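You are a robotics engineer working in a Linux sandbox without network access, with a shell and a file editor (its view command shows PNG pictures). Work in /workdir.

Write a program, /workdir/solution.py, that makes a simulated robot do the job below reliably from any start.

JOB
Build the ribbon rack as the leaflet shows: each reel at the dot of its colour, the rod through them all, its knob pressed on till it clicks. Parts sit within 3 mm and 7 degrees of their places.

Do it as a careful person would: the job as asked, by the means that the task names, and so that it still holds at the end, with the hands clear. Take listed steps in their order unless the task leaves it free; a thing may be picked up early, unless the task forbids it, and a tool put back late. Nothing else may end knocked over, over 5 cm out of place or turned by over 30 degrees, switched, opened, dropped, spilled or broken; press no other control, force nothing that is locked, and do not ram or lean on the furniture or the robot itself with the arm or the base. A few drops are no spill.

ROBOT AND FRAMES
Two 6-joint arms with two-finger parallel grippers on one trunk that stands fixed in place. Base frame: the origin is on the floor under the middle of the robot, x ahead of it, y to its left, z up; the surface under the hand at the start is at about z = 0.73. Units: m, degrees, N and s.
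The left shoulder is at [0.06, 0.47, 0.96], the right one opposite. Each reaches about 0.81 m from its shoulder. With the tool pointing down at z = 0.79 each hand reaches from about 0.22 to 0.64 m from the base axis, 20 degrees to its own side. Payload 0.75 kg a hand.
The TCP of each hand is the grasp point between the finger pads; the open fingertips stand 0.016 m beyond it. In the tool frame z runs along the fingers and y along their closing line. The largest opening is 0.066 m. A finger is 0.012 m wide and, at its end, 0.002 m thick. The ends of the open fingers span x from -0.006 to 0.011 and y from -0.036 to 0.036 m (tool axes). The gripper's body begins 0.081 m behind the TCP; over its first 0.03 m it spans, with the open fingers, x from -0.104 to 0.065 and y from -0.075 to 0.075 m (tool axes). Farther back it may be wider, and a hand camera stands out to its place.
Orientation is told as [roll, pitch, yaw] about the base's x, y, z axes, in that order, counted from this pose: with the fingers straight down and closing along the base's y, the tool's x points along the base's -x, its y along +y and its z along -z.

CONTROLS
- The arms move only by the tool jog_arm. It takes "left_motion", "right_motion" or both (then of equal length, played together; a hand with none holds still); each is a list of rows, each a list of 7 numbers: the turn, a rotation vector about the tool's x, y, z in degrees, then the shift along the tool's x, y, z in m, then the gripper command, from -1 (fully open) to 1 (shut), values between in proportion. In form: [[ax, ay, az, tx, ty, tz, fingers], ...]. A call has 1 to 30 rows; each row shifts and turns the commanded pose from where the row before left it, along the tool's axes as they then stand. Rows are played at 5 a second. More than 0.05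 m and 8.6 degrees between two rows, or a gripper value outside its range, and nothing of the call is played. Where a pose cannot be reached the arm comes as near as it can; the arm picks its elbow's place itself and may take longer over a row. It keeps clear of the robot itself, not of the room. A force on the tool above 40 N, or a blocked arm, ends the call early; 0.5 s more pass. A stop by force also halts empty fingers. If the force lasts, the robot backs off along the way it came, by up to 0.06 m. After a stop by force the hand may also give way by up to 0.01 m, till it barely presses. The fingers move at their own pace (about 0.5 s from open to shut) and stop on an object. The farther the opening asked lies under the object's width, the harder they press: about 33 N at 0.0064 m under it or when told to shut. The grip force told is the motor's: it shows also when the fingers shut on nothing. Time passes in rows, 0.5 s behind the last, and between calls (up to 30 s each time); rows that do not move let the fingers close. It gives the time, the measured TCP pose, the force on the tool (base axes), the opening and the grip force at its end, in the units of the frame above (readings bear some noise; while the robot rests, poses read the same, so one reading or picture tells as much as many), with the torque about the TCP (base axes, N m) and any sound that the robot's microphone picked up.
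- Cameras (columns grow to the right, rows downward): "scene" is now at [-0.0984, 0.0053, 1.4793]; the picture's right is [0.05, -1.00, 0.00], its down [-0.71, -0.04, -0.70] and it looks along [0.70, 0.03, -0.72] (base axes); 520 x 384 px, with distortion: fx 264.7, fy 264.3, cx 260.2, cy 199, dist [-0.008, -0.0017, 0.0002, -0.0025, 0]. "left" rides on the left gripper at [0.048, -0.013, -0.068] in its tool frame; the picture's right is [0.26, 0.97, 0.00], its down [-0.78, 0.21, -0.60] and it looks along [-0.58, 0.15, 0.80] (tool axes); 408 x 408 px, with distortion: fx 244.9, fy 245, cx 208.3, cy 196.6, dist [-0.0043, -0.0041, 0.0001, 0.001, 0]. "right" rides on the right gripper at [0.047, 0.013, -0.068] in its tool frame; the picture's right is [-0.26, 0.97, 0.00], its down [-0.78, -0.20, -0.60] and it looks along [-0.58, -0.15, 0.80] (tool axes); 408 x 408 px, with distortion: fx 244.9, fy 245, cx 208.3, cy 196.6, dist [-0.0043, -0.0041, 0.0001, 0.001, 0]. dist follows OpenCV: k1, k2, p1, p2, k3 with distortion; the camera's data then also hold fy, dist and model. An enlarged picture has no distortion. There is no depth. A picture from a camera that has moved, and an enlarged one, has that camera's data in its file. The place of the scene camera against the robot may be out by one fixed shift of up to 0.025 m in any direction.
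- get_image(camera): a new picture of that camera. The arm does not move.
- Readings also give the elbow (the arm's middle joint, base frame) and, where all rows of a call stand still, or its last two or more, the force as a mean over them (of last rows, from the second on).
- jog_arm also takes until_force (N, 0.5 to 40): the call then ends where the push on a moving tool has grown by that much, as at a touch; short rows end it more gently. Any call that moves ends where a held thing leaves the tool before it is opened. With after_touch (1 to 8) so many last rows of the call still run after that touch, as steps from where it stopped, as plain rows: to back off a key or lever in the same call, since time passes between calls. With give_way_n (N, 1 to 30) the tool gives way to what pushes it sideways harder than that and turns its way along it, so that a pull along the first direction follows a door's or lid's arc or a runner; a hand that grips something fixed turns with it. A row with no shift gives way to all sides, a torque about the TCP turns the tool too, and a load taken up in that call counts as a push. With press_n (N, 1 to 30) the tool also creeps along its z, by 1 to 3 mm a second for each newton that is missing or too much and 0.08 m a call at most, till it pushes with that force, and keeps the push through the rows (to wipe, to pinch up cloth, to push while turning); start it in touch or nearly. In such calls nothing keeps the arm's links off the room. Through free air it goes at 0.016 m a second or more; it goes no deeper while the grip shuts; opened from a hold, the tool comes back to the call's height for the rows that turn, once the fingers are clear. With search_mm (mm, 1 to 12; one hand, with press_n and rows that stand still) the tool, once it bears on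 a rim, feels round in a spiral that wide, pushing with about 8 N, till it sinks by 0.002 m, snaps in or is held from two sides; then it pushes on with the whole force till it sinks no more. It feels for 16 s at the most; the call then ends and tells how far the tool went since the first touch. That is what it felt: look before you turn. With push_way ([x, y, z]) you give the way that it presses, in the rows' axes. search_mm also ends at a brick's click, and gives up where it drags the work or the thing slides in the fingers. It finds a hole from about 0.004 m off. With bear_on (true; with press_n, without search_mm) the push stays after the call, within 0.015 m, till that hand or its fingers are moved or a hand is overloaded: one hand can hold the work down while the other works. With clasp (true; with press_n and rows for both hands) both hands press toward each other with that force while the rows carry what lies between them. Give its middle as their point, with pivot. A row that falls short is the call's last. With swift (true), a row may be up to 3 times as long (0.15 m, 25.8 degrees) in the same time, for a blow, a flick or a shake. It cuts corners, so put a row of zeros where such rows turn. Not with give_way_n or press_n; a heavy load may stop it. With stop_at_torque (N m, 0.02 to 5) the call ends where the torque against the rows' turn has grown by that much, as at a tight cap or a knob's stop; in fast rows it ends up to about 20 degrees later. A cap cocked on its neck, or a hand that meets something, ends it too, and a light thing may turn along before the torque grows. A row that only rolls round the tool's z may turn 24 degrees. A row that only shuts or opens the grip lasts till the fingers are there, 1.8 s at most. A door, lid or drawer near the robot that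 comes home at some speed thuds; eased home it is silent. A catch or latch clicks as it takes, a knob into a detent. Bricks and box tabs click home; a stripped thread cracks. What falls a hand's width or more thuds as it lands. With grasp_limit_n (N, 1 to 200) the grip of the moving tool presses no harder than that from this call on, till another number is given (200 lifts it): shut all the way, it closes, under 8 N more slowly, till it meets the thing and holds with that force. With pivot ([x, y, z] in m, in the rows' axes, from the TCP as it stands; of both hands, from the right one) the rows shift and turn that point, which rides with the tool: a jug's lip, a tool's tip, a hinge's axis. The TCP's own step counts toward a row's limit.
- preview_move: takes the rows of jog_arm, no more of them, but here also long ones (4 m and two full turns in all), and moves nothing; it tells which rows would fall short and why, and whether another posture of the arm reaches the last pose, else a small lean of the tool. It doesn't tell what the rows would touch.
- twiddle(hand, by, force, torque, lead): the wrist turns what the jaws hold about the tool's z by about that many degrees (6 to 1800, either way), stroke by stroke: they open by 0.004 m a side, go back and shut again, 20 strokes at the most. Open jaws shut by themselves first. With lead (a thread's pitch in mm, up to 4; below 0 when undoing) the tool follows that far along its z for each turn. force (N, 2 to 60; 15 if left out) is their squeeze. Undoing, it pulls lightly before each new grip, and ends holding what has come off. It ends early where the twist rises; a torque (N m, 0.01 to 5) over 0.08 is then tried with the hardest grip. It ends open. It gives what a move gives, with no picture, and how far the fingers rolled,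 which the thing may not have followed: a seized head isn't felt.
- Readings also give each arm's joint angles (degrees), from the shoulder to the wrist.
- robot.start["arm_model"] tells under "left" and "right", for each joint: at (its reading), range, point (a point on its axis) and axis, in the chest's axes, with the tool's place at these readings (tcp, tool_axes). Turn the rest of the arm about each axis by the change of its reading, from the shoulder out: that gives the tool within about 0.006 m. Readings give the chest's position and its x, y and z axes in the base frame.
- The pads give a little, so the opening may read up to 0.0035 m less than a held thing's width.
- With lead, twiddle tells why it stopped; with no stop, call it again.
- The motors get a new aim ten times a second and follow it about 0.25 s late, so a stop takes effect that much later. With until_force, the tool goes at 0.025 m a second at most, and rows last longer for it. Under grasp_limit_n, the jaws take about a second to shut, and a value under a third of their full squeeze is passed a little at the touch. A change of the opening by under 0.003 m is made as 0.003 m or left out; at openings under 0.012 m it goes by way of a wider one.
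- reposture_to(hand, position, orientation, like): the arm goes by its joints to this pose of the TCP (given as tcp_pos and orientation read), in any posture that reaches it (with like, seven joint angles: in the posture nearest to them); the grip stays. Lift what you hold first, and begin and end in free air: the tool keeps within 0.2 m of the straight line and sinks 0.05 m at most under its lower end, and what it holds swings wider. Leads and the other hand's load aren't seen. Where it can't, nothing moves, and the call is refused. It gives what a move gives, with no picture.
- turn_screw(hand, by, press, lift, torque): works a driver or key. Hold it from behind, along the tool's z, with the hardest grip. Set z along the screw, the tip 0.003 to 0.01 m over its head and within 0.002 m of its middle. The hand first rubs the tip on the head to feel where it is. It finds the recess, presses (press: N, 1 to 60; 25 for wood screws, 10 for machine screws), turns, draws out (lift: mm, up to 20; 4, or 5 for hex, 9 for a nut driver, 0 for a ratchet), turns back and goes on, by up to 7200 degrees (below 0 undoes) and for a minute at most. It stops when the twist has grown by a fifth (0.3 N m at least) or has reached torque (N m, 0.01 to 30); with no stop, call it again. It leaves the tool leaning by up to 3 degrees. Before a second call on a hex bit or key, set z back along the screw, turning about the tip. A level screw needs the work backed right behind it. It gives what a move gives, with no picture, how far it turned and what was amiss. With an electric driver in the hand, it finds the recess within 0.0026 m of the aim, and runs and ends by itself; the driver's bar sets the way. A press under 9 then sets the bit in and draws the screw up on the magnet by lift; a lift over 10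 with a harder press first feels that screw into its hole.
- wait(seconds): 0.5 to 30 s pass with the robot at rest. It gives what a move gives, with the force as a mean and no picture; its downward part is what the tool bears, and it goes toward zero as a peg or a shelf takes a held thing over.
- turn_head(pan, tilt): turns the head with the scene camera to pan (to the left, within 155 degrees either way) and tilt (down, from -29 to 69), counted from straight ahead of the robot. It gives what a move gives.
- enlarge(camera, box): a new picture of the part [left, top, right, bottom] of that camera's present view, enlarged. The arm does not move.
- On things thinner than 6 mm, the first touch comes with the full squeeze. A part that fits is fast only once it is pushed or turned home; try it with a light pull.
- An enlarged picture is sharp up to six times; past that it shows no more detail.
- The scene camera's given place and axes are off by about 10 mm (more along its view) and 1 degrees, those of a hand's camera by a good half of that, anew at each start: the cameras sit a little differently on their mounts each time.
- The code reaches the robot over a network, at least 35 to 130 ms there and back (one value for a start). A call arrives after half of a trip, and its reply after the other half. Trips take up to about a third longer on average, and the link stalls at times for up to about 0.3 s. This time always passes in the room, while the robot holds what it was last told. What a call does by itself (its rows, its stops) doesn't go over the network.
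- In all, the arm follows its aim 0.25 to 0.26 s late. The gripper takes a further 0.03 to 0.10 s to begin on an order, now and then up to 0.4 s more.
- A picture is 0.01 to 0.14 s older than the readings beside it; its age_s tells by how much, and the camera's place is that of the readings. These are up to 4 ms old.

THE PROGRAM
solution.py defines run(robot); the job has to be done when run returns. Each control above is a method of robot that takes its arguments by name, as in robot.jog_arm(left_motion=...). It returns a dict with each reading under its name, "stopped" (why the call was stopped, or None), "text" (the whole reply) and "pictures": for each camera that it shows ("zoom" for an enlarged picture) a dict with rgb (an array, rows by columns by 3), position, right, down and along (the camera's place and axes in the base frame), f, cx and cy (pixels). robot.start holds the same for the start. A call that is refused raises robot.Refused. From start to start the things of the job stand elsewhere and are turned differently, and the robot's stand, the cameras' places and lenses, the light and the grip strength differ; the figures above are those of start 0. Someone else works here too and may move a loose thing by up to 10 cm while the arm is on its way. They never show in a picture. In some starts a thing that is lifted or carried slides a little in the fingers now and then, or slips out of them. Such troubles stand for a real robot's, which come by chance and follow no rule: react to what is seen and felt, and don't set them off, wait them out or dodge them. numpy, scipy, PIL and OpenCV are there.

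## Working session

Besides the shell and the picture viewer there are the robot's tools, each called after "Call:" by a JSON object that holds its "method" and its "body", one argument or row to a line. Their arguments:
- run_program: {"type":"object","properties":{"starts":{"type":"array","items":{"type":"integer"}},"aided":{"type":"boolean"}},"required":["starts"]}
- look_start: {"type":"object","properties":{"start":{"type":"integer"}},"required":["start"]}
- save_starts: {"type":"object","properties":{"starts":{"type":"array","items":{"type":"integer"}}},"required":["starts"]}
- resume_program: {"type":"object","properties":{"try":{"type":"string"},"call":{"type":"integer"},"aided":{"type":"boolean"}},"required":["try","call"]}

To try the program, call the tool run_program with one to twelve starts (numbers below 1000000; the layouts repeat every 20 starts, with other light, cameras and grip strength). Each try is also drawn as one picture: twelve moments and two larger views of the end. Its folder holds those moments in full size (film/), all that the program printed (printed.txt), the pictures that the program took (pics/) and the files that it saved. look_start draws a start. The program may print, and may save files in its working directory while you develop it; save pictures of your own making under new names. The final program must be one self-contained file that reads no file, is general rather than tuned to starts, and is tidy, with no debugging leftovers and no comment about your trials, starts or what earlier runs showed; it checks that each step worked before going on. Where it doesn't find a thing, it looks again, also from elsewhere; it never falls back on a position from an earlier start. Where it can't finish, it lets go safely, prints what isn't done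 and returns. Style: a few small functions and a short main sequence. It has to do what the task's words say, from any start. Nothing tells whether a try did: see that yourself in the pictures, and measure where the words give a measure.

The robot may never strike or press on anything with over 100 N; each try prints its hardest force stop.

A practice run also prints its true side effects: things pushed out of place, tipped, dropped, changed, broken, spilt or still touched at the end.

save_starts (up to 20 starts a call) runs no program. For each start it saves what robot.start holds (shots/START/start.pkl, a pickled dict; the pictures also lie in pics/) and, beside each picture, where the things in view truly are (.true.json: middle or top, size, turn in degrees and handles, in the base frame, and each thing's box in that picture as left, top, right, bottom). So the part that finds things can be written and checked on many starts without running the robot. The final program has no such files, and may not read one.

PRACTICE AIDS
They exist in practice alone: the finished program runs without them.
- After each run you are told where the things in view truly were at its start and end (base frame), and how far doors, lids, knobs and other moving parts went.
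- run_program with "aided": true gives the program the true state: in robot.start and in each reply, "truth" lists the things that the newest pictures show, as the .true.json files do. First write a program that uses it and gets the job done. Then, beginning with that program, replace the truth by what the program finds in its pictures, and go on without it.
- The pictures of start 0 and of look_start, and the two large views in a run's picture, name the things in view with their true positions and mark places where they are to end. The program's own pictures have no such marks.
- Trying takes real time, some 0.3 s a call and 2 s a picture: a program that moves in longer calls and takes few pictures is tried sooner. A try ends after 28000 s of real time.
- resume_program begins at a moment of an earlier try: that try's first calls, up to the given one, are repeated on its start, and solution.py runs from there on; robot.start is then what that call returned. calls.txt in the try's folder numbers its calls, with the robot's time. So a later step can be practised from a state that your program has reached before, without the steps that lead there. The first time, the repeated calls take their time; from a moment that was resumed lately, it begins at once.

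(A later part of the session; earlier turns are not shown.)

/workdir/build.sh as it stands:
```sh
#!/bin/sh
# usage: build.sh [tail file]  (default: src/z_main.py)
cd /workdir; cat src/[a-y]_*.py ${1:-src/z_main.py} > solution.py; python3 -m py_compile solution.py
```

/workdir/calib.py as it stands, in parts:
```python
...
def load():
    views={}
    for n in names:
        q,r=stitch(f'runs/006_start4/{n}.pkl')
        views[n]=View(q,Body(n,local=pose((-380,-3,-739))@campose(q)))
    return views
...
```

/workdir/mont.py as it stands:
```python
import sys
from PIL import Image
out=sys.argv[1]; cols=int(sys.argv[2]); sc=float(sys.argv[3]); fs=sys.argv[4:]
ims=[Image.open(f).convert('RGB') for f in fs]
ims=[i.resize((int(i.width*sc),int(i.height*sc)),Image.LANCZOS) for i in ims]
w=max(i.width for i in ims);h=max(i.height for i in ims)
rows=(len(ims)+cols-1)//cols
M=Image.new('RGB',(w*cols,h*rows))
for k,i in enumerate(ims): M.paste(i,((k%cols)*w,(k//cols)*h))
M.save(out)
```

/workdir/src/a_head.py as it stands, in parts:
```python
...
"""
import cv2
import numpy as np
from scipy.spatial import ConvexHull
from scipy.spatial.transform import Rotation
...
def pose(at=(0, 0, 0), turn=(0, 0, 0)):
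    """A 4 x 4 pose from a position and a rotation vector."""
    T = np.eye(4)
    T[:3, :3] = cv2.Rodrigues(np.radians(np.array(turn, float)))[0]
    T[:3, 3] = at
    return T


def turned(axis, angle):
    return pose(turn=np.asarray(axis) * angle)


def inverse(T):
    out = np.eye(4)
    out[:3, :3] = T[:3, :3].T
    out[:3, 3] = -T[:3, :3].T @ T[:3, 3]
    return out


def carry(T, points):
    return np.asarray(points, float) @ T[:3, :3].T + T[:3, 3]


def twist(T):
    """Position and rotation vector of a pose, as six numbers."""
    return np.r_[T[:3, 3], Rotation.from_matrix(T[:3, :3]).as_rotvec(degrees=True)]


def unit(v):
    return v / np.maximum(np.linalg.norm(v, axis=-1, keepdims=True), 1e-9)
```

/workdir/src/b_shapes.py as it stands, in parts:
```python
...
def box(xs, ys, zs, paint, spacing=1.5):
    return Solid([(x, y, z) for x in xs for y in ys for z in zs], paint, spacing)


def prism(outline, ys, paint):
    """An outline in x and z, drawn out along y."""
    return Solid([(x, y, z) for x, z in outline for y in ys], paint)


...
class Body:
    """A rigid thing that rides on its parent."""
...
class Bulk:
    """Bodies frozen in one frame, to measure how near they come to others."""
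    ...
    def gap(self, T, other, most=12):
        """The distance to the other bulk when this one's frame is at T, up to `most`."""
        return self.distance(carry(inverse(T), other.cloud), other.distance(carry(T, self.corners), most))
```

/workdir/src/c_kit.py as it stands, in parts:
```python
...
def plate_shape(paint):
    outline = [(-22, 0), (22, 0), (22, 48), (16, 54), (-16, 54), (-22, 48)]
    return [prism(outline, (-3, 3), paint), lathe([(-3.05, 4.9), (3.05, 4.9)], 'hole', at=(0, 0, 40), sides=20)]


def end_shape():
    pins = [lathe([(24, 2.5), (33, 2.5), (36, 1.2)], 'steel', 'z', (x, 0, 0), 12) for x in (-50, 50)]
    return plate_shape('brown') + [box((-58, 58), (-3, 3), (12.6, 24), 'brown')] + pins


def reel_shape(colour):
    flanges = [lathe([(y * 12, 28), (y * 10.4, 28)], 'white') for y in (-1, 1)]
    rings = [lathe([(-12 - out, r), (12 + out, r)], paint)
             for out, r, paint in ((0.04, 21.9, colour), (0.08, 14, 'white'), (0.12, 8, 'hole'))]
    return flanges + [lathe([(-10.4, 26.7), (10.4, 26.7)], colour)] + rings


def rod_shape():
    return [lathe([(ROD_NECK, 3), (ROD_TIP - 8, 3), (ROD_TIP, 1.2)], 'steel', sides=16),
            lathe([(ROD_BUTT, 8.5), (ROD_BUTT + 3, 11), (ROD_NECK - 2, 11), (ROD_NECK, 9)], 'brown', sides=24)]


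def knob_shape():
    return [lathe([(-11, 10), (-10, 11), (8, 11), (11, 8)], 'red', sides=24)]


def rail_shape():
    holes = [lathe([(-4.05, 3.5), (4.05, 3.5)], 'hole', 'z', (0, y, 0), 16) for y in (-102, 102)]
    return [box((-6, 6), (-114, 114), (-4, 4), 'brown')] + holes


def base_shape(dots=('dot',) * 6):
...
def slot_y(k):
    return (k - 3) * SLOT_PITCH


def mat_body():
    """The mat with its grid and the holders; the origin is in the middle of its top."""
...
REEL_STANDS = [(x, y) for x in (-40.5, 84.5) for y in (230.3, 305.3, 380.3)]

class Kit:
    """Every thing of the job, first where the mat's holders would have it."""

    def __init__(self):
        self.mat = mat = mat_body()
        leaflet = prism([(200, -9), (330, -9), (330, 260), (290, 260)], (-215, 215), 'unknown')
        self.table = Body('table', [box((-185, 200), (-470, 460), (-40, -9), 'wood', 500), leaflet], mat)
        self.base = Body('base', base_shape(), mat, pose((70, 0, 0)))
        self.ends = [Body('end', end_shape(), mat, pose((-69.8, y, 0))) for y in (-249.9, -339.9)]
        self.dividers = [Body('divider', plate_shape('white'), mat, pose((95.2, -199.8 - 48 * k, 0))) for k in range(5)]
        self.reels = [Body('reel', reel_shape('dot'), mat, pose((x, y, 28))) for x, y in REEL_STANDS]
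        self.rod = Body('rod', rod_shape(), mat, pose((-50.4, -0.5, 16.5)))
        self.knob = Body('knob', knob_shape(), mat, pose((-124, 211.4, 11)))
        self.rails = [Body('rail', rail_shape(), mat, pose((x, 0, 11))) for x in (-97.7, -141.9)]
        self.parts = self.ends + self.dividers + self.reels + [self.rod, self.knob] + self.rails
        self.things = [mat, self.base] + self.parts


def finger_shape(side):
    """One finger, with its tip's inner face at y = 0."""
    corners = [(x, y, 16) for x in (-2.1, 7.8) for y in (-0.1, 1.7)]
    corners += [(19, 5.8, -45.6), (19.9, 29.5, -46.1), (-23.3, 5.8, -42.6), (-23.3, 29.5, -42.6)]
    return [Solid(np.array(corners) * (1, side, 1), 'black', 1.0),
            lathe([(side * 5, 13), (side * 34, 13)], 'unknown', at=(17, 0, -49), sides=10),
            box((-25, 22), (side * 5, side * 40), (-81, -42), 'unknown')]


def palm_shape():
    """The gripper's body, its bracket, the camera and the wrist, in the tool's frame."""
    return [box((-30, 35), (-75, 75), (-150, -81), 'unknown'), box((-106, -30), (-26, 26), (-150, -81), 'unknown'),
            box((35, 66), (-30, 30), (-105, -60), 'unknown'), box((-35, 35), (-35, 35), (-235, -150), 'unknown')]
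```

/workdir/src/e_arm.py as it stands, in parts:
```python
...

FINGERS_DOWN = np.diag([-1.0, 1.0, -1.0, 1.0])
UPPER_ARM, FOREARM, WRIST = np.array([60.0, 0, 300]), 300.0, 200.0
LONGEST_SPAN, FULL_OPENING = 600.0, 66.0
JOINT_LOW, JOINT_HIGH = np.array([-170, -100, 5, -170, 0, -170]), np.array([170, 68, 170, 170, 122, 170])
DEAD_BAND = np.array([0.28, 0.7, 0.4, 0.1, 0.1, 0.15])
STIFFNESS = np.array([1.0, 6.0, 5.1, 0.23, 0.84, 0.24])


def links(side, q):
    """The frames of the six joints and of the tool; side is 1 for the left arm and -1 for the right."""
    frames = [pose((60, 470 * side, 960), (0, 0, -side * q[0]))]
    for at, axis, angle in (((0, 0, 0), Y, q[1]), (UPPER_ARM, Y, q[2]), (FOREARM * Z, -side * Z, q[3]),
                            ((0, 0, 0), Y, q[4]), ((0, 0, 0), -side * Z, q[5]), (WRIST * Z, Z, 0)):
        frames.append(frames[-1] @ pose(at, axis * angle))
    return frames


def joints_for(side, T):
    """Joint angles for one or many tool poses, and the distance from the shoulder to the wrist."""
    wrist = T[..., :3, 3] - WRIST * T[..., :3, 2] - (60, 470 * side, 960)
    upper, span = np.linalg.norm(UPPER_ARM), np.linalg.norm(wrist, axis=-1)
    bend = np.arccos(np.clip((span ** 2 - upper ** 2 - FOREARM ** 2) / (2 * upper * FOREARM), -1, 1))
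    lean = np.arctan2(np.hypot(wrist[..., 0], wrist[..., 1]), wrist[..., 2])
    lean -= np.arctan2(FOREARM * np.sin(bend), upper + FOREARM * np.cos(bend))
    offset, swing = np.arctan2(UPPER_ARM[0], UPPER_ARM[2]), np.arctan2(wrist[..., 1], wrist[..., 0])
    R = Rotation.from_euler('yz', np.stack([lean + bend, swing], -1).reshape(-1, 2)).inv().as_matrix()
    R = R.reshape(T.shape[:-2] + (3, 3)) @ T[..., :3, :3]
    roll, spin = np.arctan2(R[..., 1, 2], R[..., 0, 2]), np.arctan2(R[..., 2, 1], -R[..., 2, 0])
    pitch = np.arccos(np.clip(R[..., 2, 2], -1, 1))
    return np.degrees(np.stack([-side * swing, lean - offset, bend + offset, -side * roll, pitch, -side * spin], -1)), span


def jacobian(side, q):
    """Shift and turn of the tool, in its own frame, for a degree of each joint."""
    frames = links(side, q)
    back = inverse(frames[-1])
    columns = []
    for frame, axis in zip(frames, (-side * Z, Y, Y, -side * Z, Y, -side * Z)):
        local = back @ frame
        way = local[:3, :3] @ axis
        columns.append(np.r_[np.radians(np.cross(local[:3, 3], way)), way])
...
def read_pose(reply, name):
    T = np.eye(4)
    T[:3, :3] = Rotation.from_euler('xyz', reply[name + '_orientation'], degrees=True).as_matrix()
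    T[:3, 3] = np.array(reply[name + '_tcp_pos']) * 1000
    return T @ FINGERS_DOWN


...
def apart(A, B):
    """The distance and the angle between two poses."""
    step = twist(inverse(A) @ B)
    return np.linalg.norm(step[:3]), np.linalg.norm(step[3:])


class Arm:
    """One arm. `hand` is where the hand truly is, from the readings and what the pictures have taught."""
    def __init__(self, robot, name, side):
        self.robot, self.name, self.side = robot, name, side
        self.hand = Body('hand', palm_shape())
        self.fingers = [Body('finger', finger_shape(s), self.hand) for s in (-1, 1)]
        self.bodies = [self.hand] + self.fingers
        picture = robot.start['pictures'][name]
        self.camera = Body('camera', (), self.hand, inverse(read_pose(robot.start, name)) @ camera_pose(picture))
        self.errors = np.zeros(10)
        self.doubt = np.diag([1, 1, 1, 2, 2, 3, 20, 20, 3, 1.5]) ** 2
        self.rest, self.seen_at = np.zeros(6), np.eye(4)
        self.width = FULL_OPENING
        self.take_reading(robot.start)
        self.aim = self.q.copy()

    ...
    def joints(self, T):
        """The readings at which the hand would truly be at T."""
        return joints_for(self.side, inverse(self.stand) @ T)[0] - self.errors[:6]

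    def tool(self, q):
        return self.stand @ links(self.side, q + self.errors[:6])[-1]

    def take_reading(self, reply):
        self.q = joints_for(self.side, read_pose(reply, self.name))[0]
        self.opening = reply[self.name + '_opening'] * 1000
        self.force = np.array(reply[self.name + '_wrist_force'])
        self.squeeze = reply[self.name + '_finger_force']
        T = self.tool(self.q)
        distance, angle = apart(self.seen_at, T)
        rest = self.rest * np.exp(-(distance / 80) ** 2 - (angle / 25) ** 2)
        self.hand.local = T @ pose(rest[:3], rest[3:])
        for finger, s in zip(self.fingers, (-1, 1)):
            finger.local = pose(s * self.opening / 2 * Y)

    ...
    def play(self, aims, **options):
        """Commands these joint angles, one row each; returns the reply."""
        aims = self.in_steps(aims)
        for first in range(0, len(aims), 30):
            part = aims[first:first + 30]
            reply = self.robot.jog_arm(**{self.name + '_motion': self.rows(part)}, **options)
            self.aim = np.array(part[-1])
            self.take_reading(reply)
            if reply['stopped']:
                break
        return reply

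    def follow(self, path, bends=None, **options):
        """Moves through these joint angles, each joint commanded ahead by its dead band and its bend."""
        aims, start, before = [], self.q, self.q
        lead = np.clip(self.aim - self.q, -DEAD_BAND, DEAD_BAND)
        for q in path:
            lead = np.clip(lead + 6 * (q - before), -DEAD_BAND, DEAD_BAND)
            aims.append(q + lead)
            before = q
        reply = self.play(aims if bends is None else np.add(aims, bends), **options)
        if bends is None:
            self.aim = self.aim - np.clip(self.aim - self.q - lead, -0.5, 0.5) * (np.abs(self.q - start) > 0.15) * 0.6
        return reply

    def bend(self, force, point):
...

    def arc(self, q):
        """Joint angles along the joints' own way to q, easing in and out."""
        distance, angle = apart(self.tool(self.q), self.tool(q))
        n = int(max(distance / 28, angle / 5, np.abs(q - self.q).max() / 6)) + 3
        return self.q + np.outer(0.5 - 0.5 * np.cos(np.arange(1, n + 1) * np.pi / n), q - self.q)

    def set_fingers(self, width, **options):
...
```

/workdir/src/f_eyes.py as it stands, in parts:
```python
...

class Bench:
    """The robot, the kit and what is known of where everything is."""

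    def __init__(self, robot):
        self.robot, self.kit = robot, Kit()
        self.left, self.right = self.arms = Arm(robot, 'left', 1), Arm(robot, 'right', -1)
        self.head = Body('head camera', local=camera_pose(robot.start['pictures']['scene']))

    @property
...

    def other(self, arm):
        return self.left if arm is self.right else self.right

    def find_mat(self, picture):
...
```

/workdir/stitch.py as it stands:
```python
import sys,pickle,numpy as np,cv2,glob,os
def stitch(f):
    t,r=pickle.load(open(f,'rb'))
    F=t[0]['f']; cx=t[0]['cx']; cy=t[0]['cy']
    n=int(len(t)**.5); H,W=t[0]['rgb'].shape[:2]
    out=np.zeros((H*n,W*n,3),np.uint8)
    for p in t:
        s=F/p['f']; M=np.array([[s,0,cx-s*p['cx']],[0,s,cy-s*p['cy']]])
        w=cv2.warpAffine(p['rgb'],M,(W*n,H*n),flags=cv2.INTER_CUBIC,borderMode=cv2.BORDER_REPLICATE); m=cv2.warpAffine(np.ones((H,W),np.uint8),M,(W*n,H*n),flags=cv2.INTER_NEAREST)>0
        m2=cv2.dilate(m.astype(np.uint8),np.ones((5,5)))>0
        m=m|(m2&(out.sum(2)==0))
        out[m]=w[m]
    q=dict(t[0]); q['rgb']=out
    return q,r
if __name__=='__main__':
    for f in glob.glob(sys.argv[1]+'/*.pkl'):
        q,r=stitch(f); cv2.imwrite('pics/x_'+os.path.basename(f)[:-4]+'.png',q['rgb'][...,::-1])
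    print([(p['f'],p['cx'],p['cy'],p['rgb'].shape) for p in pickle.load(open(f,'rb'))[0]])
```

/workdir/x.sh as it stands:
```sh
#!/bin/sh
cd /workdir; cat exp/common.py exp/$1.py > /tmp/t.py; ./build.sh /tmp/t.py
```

```bash
cd /workdir && python3 mont.py pics/m1.png 3 0.55 pics/x_base1.png pics/x_end1.png pics/x_knob1.png pics/x_reel1.png pics/x_rodhead.png pics/x_rodtip.png && python3 - <<'E'
from PIL import Image
print(Image.open('/workdir/pics/m1.png').size)
import json,glob,numpy as np
for n in range(20):
    t=json.load(open(glob.glob(f'/workdir/shots/{n}/pics/*scene.true.json')[0]))
    d={}
    for x in t['things']: d.setdefault(x['name'],[]).append(x)
    b=d['ribbon rack base'][0]; r=d.get('reel rod',[{'centre':None,'yaw':None}])[0]
    print(n,b['centre'][:2],b['yaw']+90,r['centre'],r['yaw'],[k for k in d if not any(w in k for w in ('rack','reel','rail'))])
E
```

```text
(1344, 896)
0 [0.581, 0.029] -4.0 [0.423, -0.004, 0.755] 180.0 []
1 [0.501, 0.017] 166.0 [0.364, -0.015, 0.755] -180.0 []
2 [0.479, -0.001] 1.0 [0.373, -0.004, 0.755] -179.0 []
3 [0.547, -0.148] 178.0 [0.411, -0.12, 0.755] 180.0 []
4 [0.443, 0.025] -9.0 [0.33, 0.002, 0.755] 180.0 []
5 [0.524, 0.048] -4.0 [0.371, -0.019, 0.755] -178.0 []
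6 [0.488, -0.016] 3.0 [0.374, -0.057, 0.755] 179.0 []
7 [0.479, -0.061] 0.0 [0.373, -0.061, 0.755] 180.0 []
8 [0.53, -0.01] 0.0 [0.424, -0.011, 0.755] -180.0 []
9 [0.542, 0.099] 16.0 [0.42, 0.054, 0.755] -178.0 []
10 [0.479, -0.012] 1.0 [0.373, -0.015, 0.755] -179.0 []
11 [0.531, -0.115] -1.0 [0.425, -0.113, 0.755] 179.0 []
12 [0.504, 0.026] -13.0 [0.362, 0.023, 0.755] 179.0 []
13 [0.525, -0.049] 1.0 [0.419, -0.052, 0.755] -179.0 []
14 [0.505, 0.017] -3.0 [0.376, -0.058, 0.755] -180.0 []
15 [0.553, -0.004] 3.0 [0.419, -0.054, 0.755] -179.0 []
16 [0.478, -0.038] 1.0 [0.372, -0.041, 0.755] -179.0 []
17 [0.487, 0.054] 1.0 [0.381, 0.051, 0.755] -179.0 []
18 [0.482, -0.003] 0.0 [0.376, -0.004, 0.755] 180.0 []
19 [0.549, 0.09] 192.0 [0.424, 0.054, 0.755] -179.0 []
```

View /workdir/pics/m1.png

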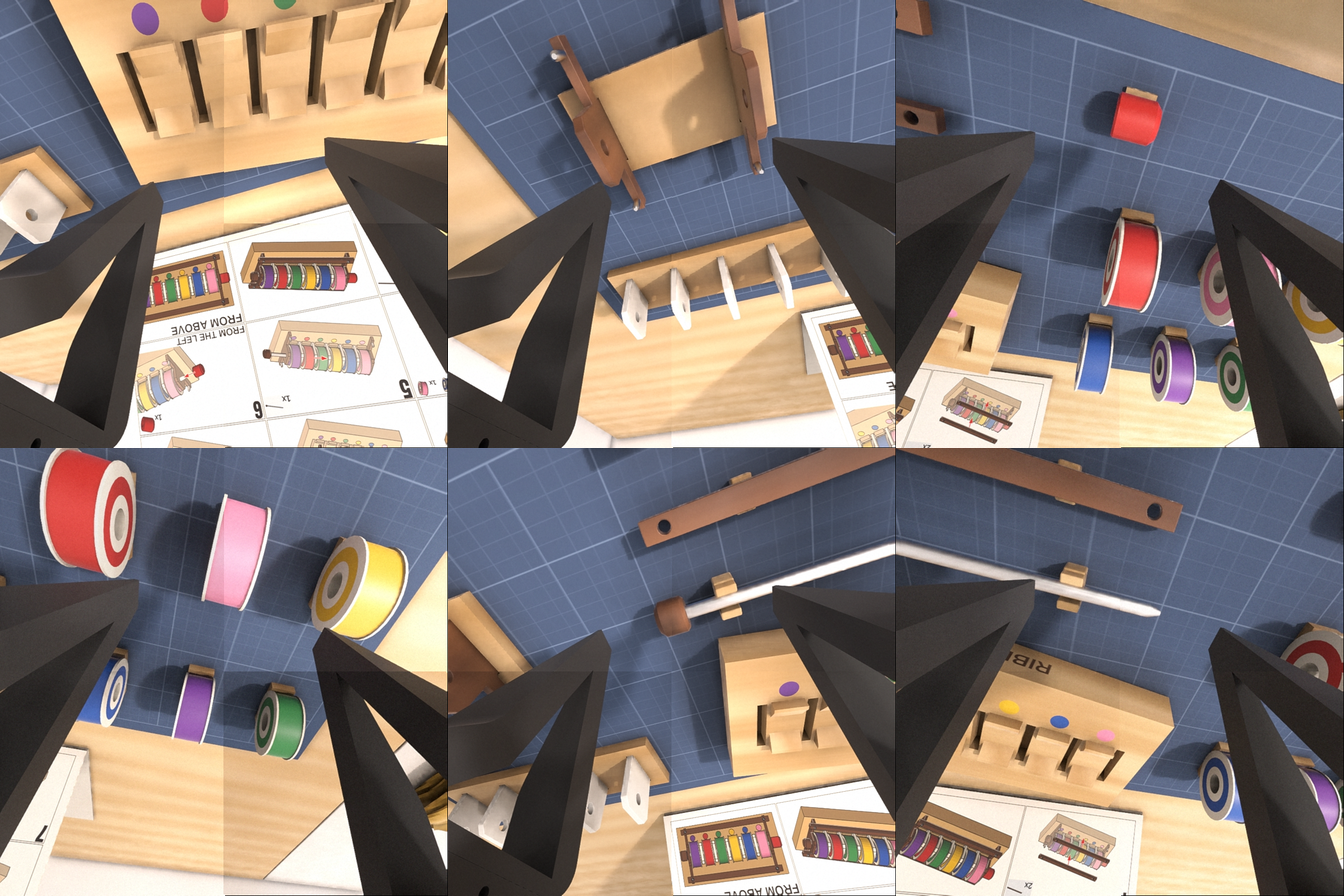

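```bash
cd /workdir && ls runs/016_start4/film; python3 - <<'E'
import pickle
s=pickle.load(open('shots/0/start.pkl','rb'))
print([ (j['range']) for j in s['arm_model']['left']['joints']] if 'joints' in s['arm_model']['left'] else s['arm_model']['left'])
print(s.keys())
E
grep -h -i -A3 preview runs/*/calls.txt | head -10; grep -h -i "preview\|fall short\|falls short" runs/*/printed.txt | head -10; cat xlib.py | head -60
```

```text
00_0s.png
01_25s.png
02_52s.png
03_70s.png
04_94s.png
05_120s.png
06_154s.png
07_196s.png
08_256s.png
09_304s.png
10_376s.png
11_451s.png
{'at': [50.35, 8.24, 0.01, 79.63, 0.07, 93.4, 50.11], 'range': [[-175.0, 175.0], [-104.0, 70.0], [0.0, 0.0], [2.0, 178.0], [-175.0, 175.0], [-105.0, 126.0], [-175.0, 175.0]], 'point': [[0.06, 0.47, -0.048], [0.06, 0.47, 0.0], [0.06, 0.47, 0.0], [0.1251, 0.3915, 0.2884], [0.2526, 0.2376, 0.2958], [0.3163, 0.1607, 0.2995], [0.3148, 0.1624, 0.1947]], 'axis': [[0.0, 0.0, -1.0], [0.77, 0.6381, 0.0], [0.0, 0.0, 0.0], [0.77, 0.6381, 0.0], [-0.6376, 0.7695, -0.037], [0.77, 0.638, -0.0012], [0.0151, -0.0164, 0.9998]], 'slides': [False, False, False, False, False, False, False], 'tcp': [0.3134, 0.1639, 0.0998], 'tool_axes': [[-0.9999, 0.0034, 0.0143], [0.0036, 0.9999, 0.0163], [-0.0143, 0.0164, -0.9998]]}
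dict_keys(['stopped', 'text', 't', 'left_tcp_pos', 'left_orientation', 'left_wrist_force', 'left_ft_torque', 'left_opening', 'left_finger_force', 'left_joint angles', 'left_elbow', 'right_tcp_pos', 'right_orientation', 'right_wrist_force', 'right_ft_torque', 'right_opening', 'right_finger_force', 'right_joint angles', 'right_elbow', 'chest position', 'chest axes', 'head pan, tilt', 'pictures', 'arm_model'])
1 0.1 s preview_move
2 0.2 s preview_move
3 2.3 s jog_arm
4 4.3 s jog_arm
5 4.5 s get_image
right hand would fall short: row 1 (row 1: the arm is stretched; short by 0.462 m and 0.0 degrees; no clear posture reaches the last pose from here)
import numpy as np, pickle
from scipy.spatial.transform import Rotation as Rot
R0=np.diag([-1.,1,-1])
def rot(o): return Rot.from_euler('xyz',o,degrees=True).as_matrix()@R0
def show(tag,r,h='right'):
    print(tag,'t',r['t'],r[h+'_tcp_pos'],r[h+'_orientation'],'F',r[h+'_wrist_force'],'op',r[h+'_opening'],r['stopped'],list(r['pictures']))
def rows_to(p0,Ra,p1,Rb,g,step=0.03,astep=6):
    rv=Rot.from_matrix(Ra.T@Rb).as_rotvec()
    n=int(max(1,np.ceil(np.linalg.norm(p1-p0)/step),np.ceil(np.degrees(np.linalg.norm(rv))/astep)))
    rows=[];R=Ra
    for i in range(n):
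        rows.append([*np.degrees(rv/n),*(R.T@(p1-p0)/n),g]); R=R@Rot.from_rotvec(rv/n).as_matrix()
    return [[float(x) for x in r] for r in rows]
def goto(robot,r,h,p,o,g=-1,**kw):
    rows=rows_to(np.array(r[h+'_tcp_pos']),rot(r[h+'_orientation']),np.array(p),rot(o),g)
    return robot.jog_arm(**{h+'_motion':rows},**kw)
def tiles(robot,h,name,n=2,r=None):
    out=[]
    s=408//n
    for j in range(n):
        for i in range(n):
            out.append(robot.enlarge(camera=h,box=[i*s,j*s,(i+1)*s,(j+1)*s])['pictures']['zoom'])
    pickle.dump((out,{k:v for k,v in (r or {}).items() if k!='pictures'}),open(name+'.pkl','wb'))
```

View /workdir/runs/016_start4/film.png

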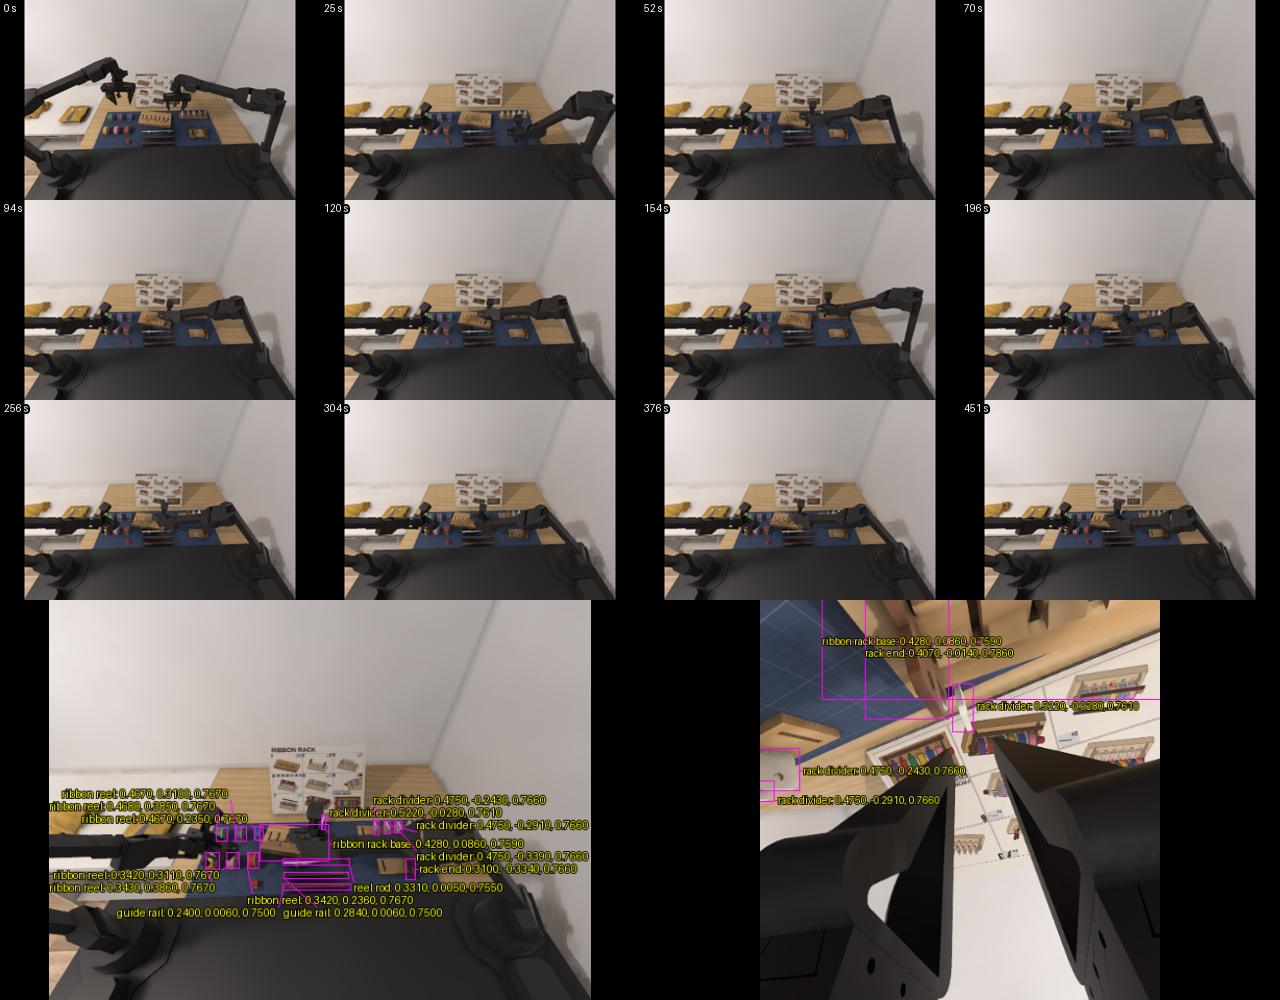

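```bash
cd /workdir && cat > exp/e7.py <<'E'
def run(robot):
    R=Arm(robot,'right',-1)
    here=read_pose(robot.start,'right')
    def ok(T,via):
        rows=[];a=here
        for b in (via,T):
            s=twist(inverse(a)@b); rows.append([*map(float,np.r_[s[3:],s[:3]/1000]),-1]); a=b
        return robot.preview_move(right_motion=rows)
    r=ok(tool((150,-150,800)),tool((150,-150,1050))); print({k:v for k,v in r.items()})
    r=ok(tool((300,-150,800)),tool((300,-150,1050))); print({k:v for k,v in r.items()})
    for yaw,pitch in ((0,0),(90,0),(0,35),(0,50),(0,60)):
        for z in (760,790,850,900):
            r=ok(tool((120,-200,z),yaw,pitch),tool((420,-200,z),yaw,pitch)); print(yaw,pitch,z,r['text'][:150])
    for x in (60,120):
        r=ok(tool((x,-150,700)),tool((x,-150,1000))); print(x,r['text'][:150])
E
./x.sh e7
```

```text
(no output)
```

Call:
{"method": "run_program", "body": {
  "starts": [4]
}}

```text
start 4: the program ran to its end; ended at 3 s after 24 calls; force stops 0; side effects: none; picture: runs/017_start4/film.png
truly, at the start (base frame, m): ribbon rack base middle [0.443, 0.025, 0.759], turned -99.0 degrees; rack end middle [0.31, -0.247, 0.766], turned -90.0 degrees; rack end middle [0.31, -0.337, 0.766], turned -90.0 degrees; rack divider middle [0.475, -0.198, 0.766], turned -90.0 degrees; rack divider middle [0.475, -0.246, 0.766], turned -90.0 degrees; rack divider middle [0.475, -0.294, 0.766], turned -90.0 degrees; rack divider middle [0.475, -0.342, 0.766], turned -90.0 degrees; rack divider middle [0.474, -0.39, 0.766], turned -90.0 degrees; ribbon reel middle [0.342, 0.308, 0.767], turned 0.0 degrees; ribbon reel middle [0.467, 0.233, 0.767], turned 0.0 degrees; ribbon reel middle [0.343, 0.383, 0.767], turned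 0.0 degrees; ribbon reel middle [0.467, 0.383, 0.767], turned 0.0 degrees; ribbon reel middle [0.342, 0.233, 0.767], turned 0.0 degrees; ribbon reel middle [0.467, 0.308, 0.767], turned 0.0 degrees; reel rod middle [0.33, 0.002, 0.755], turned 180.0 degrees; guide rail middle [0.283, 0.003, 0.75], turned -90.0 degrees
truly, at the end (base frame, m): ribbon rack base middle [0.443, 0.025, 0.759], turned -99.0 degrees; rack end middle [0.31, -0.247, 0.766], turned -90.0 degrees; rack end middle [0.31, -0.337, 0.766], turned -90.0 degrees; rack divider middle [0.475, -0.198, 0.766], turned -90.0 degrees; rack divider middle [0.475, -0.246, 0.766], turned -90.0 degrees; rack divider middle [0.475, -0.294, 0.766], turned -90.0 degrees; rack divider middle [0.475, -0.342, 0.766], turned -90.0 degrees; rack divider middle [0.474, -0.39, 0.766], turned -90.0 degrees; ribbon reel middle [0.342, 0.308, 0.767], turned 0.0 degrees; ribbon reel middle [0.467, 0.233, 0.767], turned 0.0 degrees; ribbon reel middle [0.343, 0.383, 0.767], turned 0.0 degrees; ribbon reel middle [0.467, 0.383, 0.767], turned 0.0 degrees; ribbon reel middle [0.342, 0.233, 0.767], turned 0.0 degrees; ribbon reel middle [0.467, 0.308, 0.767], turned 0.0 degrees; reel rod middle [0.33, 0.002, 0.755], turned 180.0 degrees; guide rail middle [0.283, 0.003, 0.75], turned -90.0 degrees
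each': '', 'pictures': {}}
0 0 760 right hand would fall short: row 2 (row 2: the arm would meet the robot's body; short by 0.11 m and 0.0 degrees; no clear posture reaches the last pos
0 0 790 right hand would fall short: row 2 (row 2: the arm would meet the robot's body; short by 0.079 m and 0.0 degrees; no clear posture reaches the last po
0 0 850 every row is in reach
0 0 900 every row is in reach
90 0 760 right hand would fall short: row 2 (row 2: the arm would meet the robot's body; short by 0.115 m and 0.0 degrees; no clear posture reaches the last po
90 0 790 right hand would fall short: row 2 (row 2: the arm would meet the robot's body; short by 0.113 m and 0.0 degrees; no clear posture reaches the last po
90 0 850 every row is in reach
90 0 900 every row is in reach
0 35 760 right hand would fall short: row 2 (row 2: the arm would meet the robot's body; short by 0.155 m and 0.0 degrees; no clear posture reaches the last po
0 35 790 right hand would fall short: row 2 (row 2: the arm would meet the robot's body; short by 0.156 m and 0.0 degrees; no clear posture reaches the last po
0 35 850 right hand would fall short: row 2 (row 2: the arm would meet the robot's body; short by 0.053 m and 0.0 degrees; no clear posture reaches the last po
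0 35 900 every row is in reach
0 50 760 right hand would fall short: row 2 (row 2: the arm would meet the robot's body; short by 0.199 m and 0.0 degrees; no clear posture reaches the last po
0 50 790 right hand would fall short: row 2 (row 2: the arm would meet the robot's body; short by 0.159 m and 0.0 degrees; no clear posture reaches the last po
0 50 850 right hand would fall short: row 2 (row 2: the arm would meet the robot's body; short by 0.046 m and 0.0 degrees; no clear posture reaches the last po
0 50 900 every row is in reach
0 60 760 right hand would fall short: row 2 (row 2: the arm would meet the robot's body; short by 0.226 m and 0.0 degrees; no clear posture reaches the last po
0 60 790 right hand would fall short: row 2 (row 2: the arm would meet the robot's body; short by 0.198 m and 0.0 degrees; no clear posture reaches the last po
0 60 850 every row is in reach
0 60 900 every row is in reach
60 right hand would fall short: row 2 (row 2: the arm would meet the robot's body; short by 0.151 m and 0.0 degrees; no clear posture reaches the last po
120 right hand would fall short: row 2 (row 2: the arm would meet the robot's body; short by 0.149 m and 0.0 degrees; no clear posture reaches the last po
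```

```bash
cd /workdir && python3 - <<'E'
import re
p='src/c_kit.py'; s=open(p).read()
a=s.index("class Kit:"); b=s.index("def finger_shape")
new='''FINGERS_DOWN = np.diag([-1.0, 1.0, -1.0, 1.0])
Grip = namedtuple('Grip', 'pose across cost')


def grip(point, depth, heading, tilt, across, cost=0.0, lean=0):
    """The fingertips `depth` beyond a point of a part; at heading 0 they close along the part's y."""
    hand = pose(point) @ turned(Z, heading) @ turned(X, lean) @ turned(Y, -tilt) @ FINGERS_DOWN
    return Grip(hand @ pose((-2.8, 0, depth - 16)), across, cost)


class Part(Body):
    """A piece of the kit, with the ways to hold it and the turns that leave it looking the same."""

    def __init__(self, name, solids, mat, at, grips, spins=1, reversible=True):
        super().__init__(name, solids, mat, pose(at))
        self.grips = grips
        self.turns = np.array([turned(Y, 360 * k / spins) @ turned(Z, 180 * n)
                               for k in range(spins) for n in range(1 + reversible)])


PLATE_GRIPS = [grip((0, 0, 30), 0, 0, t, 6, ((t - 35) / 25) ** 2) for t in (0, 10, 20, 28, 35, 42, 50, 57)]
REEL_GRIPS = [grip((0, 0, 0), 8, 90, t, 56, ((t - 10) / 40) ** 2) for t in range(-40, 41, 8)]
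ROD_GRIPS = [grip((0, -115, 0), 7, 90, t, 22, ((t - 25) / 20) ** 2) for t in (12, 18, 25, 32, 40)]
KNOB_GRIPS = [grip((0, 1, 0), 6, -90, t, 22, ((t - 45) / 20) ** 2) for t in (15, 25, 35, 45)]
RAIL_GRIPS = [grip((0, y, 0), 4, 90, t, 12, (y / 70) ** 2 + (t / 40) ** 2 + lean / 5, lean)
              for y in (0, -30, -55, -80) for t in (-10, 0, 10, 20, 30) for lean in (0, 8)]


class Kit:
    """Every thing of the job, first where the mat's holders would have it."""

    def __init__(self):
        self.mat = mat = mat_body()
        leaflet = prism([(200, -9), (330, -9), (330, 260), (290, 260)], (-290, 290), 'unknown')
        self.table = Body('table', [box((-185, 200), (-470, 460), (-40, -9), 'wood', 500), leaflet], mat)
        self.base = Body('base', base_shape(), mat, pose((70, 0, 0)))
        self.ends = [Part('end', end_shape(), mat, (-69.8, y, 0), PLATE_GRIPS) for y in (-249.9, -339.9)]
        self.dividers = [Part('divider', plate_shape('white'), mat, (95.2, -199.8 - 48 * k, 0), PLATE_GRIPS)
                         for k in range(5)]
        self.reels = [Part('reel', reel_shape('dot'), mat, (x, y, 28), REEL_GRIPS, 48) for x, y in REEL_STANDS]
        self.rod = Part('rod', rod_shape(), mat, (-50.4, -0.5, 16.5), ROD_GRIPS, 36, False)
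        self.knob = Part('knob', knob_shape(), mat, (-124, 211.4, 11), KNOB_GRIPS, 36, False)
        self.rails = [Part('rail', rail_shape(), mat, (x, 0, 11), RAIL_GRIPS, 2) for x in (-97.7, -141.9)]
        self.parts = self.ends + self.dividers + self.reels + [self.rod, self.knob] + self.rails
        self.things = [mat, self.base] + self.parts


'''
s=s[:a]+new+s[b:]
open(p,'w').write(s)
p='src/a_head.py'; s=open(p).read()
s=s.replace("import cv2\nimport numpy as np\n","from collections import namedtuple\n\nimport cv2\nimport numpy as np\nfrom scipy.optimize import linear_sum_assignment\n")
s=s.replace('''def inverse(T):''','''def raised(T, height):
    return pose(height * Z) @ T


def backed(T, way):
    return T @ pose(-way * Z)


def inverse(T):''')
open(p,'w').write(s)
p='src/e_arm.py'; s=open(p).read()
s=s.replace("FINGERS_DOWN = np.diag([-1.0, 1.0, -1.0, 1.0])\n","")
s=s.replace("JOINT_LOW, JOINT_HIGH = np.array([-170, -100, 5, -170, 0, -170]), np.array([170, 68, 170, 170, 122, 170])",
"JOINT_LOW, JOINT_HIGH = np.array([-170, -98, 28, -168, 16, -168]), np.array([170, 66, 168, 168, 120, 168])")
s=s.replace("LONGEST_SPAN, FULL_OPENING = 600.0, 66.0","EASY_SPAN, FULL_OPENING = 585.0, 66.0")
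s=s.replace('''    def take_reading(self, reply):''','''    def strain(self, T):
        """A cost for one or many hand poses that grows toward the joints' limits."""
        q = self.joints(T)
        room = np.minimum(q - JOINT_LOW, JOINT_HIGH - q)
        return np.where(room.min(-1) > 0, (3 * np.exp(-room / (10, 10, 14, 10, 12, 10))).sum(-1), np.inf)

    def within_reach(self, T):
        """The pose, drawn toward the shoulder if the arm would be nearly stretched there."""
        wrist = backed(T, WRIST)[:3, 3] - carry(self.stand, (60, 470 * self.side, 960))
        return pose(unit(wrist) * min(0, EASY_SPAN - np.linalg.norm(wrist))) @ T

    def take_reading(self, reply):''')
s=s.replace('''        self.bodies = [self.hand] + self.fingers
''','''        self.bodies = [self.hand] + self.fingers
        self.grasp, self.held = Body('grasp', (), self.hand), None
''')
s=s.replace('''            if reply['stopped']:
                break
''','''            if reply['stopped']:
                self.aim = self.q.copy()
                break
''')
s=s.replace('''            self.aim = self.aim - np.clip(self.aim - self.q - lead, -0.5, 0.5) * (np.abs(self.q - start) > 0.15) * 0.6
''','''            self.aim = self.aim - np.clip(self.aim - self.q - lead, -0.5, 0.5) * (np.abs(self.q - start) > 0.15) * 0.6
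            self.aim = self.q + np.clip(self.aim - self.q, -3, 3)
''')
s=s.replace('''    def arc(self, q):
        """Joint angles along the joints' own way to q, easing in and out."""
        distance, angle = apart(self.tool(self.q), self.tool(q))
        n = int(max(distance / 28, angle / 5, np.abs(q - self.q).max() / 6)) + 3
        return self.q + np.outer(0.5 - 0.5 * np.cos(np.arange(1, n + 1) * np.pi / n), q - self.q)
''','''    def arc(self, start, end):
        """Joint angles along the joints' own way between two postures, easing in and out."""
        distance, angle = apart(self.tool(start), self.tool(end))
        n = int(max(distance / 22, angle / 5, np.abs(end - start).max() / 6)) + 2
        return start + np.outer(0.5 - 0.5 * np.cos(np.arange(1, n + 1) * np.pi / n), end - start)
''')
open(p,'w').write(s)
E
cat > src/g_plan.py <<'E'


# ---------------------------------------------------------------- choosing grips and ways

Way = namedtuple('Way', 'cost arm grip turn place')


@cache
def hand_bulks(opening):
    fingers = [Body('finger', finger_shape(s), local=pose(s * opening / 2 * Y)) for s in (-1, 1)]
    return Bulk(fingers), Bulk([Body('palm', palm_shape())])


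def open_for(across):
    return min(FULL_OPENING, across + 14)


def stance(arm, poses, across, others):
    """The cost and the number of the best of these hand poses that is in reach and touches nothing."""
    fingers, palm = hand_bulks(open_for(across))
    costs = np.where(poses[:, 2, 2] < -0.2, arm.strain(poses), np.inf) + 0.5 * np.abs(poses[:, 2, 1])
    best = np.inf, None
    for k in np.argsort(costs):
        if costs[k] >= best[0]:
            break
        room = palm.gap(poses[k], others)
        if room > 2:
            room = min(room, 2.5 * fingers.gap(poses[k], others, 5))
        if room > 2 and costs[k] + 6 / room - 0.5 < best[0]:
            best = costs[k] + 6 / room - 0.5, k
    return best


def best_way(bench, part, source, place, others):
    """The easiest way for one arm to take the part at `source` (world) and set it at `place` (on the base)."""
    best = Way(np.inf, None, None, None, None)
    for arm in bench.arms:
        for hold in sorted(part.grips, key=lambda g: g.cost):
            if hold.cost >= best.cost:
                break
            taking, turn = stance(arm, source @ part.turns @ hold.pose, hold.across, others)
            if hold.cost + taking < best.cost:
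                setting, _ = stance(arm, bench.kit.base.world @ place @ part.turns @ hold.pose, hold.across, others)
                if hold.cost + taking + setting < best.cost:
                    best = Way(hold.cost + taking + setting, arm, hold, part.turns[turn], place)
    return best


def plan(bench, part, goal, stops=()):
    """The first leg of the easiest way to the goal: straight there, or by one of the stops to the other hand."""
    others = bench.surroundings(part)
    best = best_way(bench, part, part.world, goal, others)
    for stop in stops if best.cost > 3 else ():
        first = best_way(bench, part, part.world, stop, others)
        if first.cost + 1.5 < best.cost:
            cost = first.cost + 1.5 + best_way(bench, part, bench.kit.base.world @ stop, goal, others).cost
            if cost < best.cost:
                best = first._replace(cost=cost)
    return best
E
sed -i 's/^from collections import namedtuple/from collections import namedtuple\nfrom functools import cache/' src/a_head.py
python3 - <<'E'
p='/workdir/src/f_eyes.py'; s=open(p).read()
s=s.replace('''    def other(self, arm):''','''    def surroundings(self, *but):
        return Bulk([body for body in [TRUNK, self.kit.table] + self.kit.things if body not in but])

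    def other(self, arm):''')
s=s.replace('''class Bench:''','''TRUNK = Body('trunk', [box((-200, 165), (-560, 560), (700, 835), 'unknown', 500)])


class Bench:''')
open(p,'w').write(s)
E
cat > t12.py <<'E'
exec(open('dev.py').read())
import json,time
class Rb: pass
def bench(n):
    r=Rb(); r.start=pickle.load(open(f'shots/{n}/start.pkl','rb')); b=Bench(r); b.find_mat(r.start['pictures']['scene']); return b
def tilt(w): return np.degrees(np.arctan2(*(np.linalg.norm(w.grip.pose[:2,2]),-w.grip.pose[2,2])))
def sim(b):
    k=b.kit; out=[]
    def bring(p,goal,stops):
        for _ in range(2):
            w=plan(b,p,goal,stops)
            if w.arm is None: out.append('X'); break
            p.parent,p.local=k.base,w.place
            out.append('%s%d(%.1f)%s'%(w.arm.name[0],tilt(w),w.cost,'' if w.place is goal else '>'))
            if w.place is goal: break
        p.parent,p.local=k.base,goal
    free=list(range(7))
    for p,s in zip(k.ends+k.dividers,(6,0,5,4,3,2,1)):
        free.remove(s); bring(p,pose((0,slot_y(s),20)),[pose((0,slot_y(j),20)) for j in free])
    out.append('\n    ')
    free=list(range(6))
    for s,r in enumerate((4,0,5,2,3,1)):
        free.remove(s); bring(k.reels[r],pose((0,slot_y(s+.5),60)),[pose((0,slot_y(j+.5),60)) for j in free])
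    out.append('|')
    bring(k.rod,pose((0,-1,58)),[]); bring(k.knob,pose((0,116,58)),[])
    bring(k.rails[0],pose((50,0,48)),[]);bring(k.rails[1],pose((-50,0,48)),[])
    return ' '.join(out)
if __name__=='__main__':
  for n in map(int,sys.argv[1:]):
    b=bench(n); t=time.time(); print(n,twist(b.kit.base.world)[[0,1,5]],twist(b.kit.base.local)[[0,1,5]],sim(b),'%.1fs'%(time.time()-t))
E
python3 t12.py 0 1 2 3 4 5 9 11 12
```

```text
0 [587.38  33.14  -3.24] [107.46  33.61  -3.03] X r42(5.2) X X X X r50(8.2) 
     l32(15.4)> r40(8.6) l32(15.7)> r40(9.1) l32(4.7) l24(3.2) l24(3.1) l16(2.2) | r25(2.5) l45(2.7) X l12(6.7) 4.9s
1 [504.01  22.2  -14.7 ] [ 86.43  31.81 -14.57] r28(8.4)> l57(4.0) r20(3.9) r28(8.0)> l35(3.7) r50(8.1)> l42(3.5) r20(8.3)> l42(3.4) r42(6.2) r20(4.2) 
     l24(3.8) l16(2.8) l24(2.1) l16(1.7) l8(1.6) l8(1.3) | r18(1.5) l35(3.0) X l8(4.7) 2.4s
2 [472.32  -8.07   0.65] [55.79  0.05  0.11] r28(6.6)> l42(2.2) r10(3.6) r50(6.4)> l42(2.3) r50(3.7) r50(3.6) r20(3.0) r10(2.5) 
     l32(5.0) l24(3.3) l24(2.1) l16(1.6) l16(1.4) l16(1.1) | r25(1.3) l35(2.9) X l8(4.8) 2.8s
3 [ 560.75 -144.92   -2.29] [ 85.2  -29.11  -2.08] r35(6.3) r10(3.3) r50(3.9) r20(2.9) r20(2.5) r20(2.3) r10(2.2) 
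     X r32(4.8) X X X X | r25(1.1) l45(4.9) X r8(4.6) 1.4s
4 [464.08  13.15  -9.47] [62.13 21.92 -8.99] r28(6.6)> l35(2.5) r20(3.4) r42(6.4)> l35(2.3) r50(6.6)> l35(2.2) r42(4.7) r20(3.8) r10(2.8) 
     l16(3.3) l24(2.3) l16(1.7) l16(1.4) l16(1.3) l16(1.0) | r18(1.4) l35(3.0) r12(7.8) l8(4.7) 2.2s
5 [546.56  42.31  -3.99] [105.62  60.35  -5.8 ] r42(11.2)> l57(5.4) r35(5.4) r50(10.7)> l57(5.4) r50(11.0)> l50(5.4) r50(11.9)> l50(5.6) r50(14.3)> l50(6.2) X 
     l32(5.4) l24(3.8) l24(2.6) l24(2.1) l16(1.9) l8(1.4) | r25(1.9) l35(2.9) X l8(5.1) 2.7s
9 [550.69 108.07  15.98] [72.59 41.99 14.44] X r42(5.9) X X X X r57(8.1) 
     l24(3.9) l24(2.3) l24(1.8) l16(1.3) l16(1.3) l16(0.8) | r25(4.5) l35(2.2) X l8(4.6) 1.5s
11 [ 526.15 -113.89   -2.4 ] [56.02 -0.15 -0.22] r35(6.1) r0(3.3) r50(3.5) r20(2.8) r20(2.5) r10(2.3) r10(2.1) 
     l32(9.6)> r24(1.8) r32(5.0) l32(8.7)> r24(2.6) l32(8.7)> r16(2.9) l40(6.0) l32(4.3) | r25(1.1) l45(3.2) r12(8.7) r8(4.6) 3.0s
12 [510.73  26.41 -11.39] [ 90.39   6.08 -11.4 ] r42(8.2)> l57(4.0) r28(3.3) r42(8.0)> l50(3.8) r50(8.1)> l42(3.7) r50(8.5)> l42(3.6) r50(5.7) r20(4.3) 
     l24(4.0) l24(2.9) l24(2.1) l16(1.7) l8(1.6) l8(1.3) | r25(1.5) l35(3.0) X l8(4.8) 2.6s
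```

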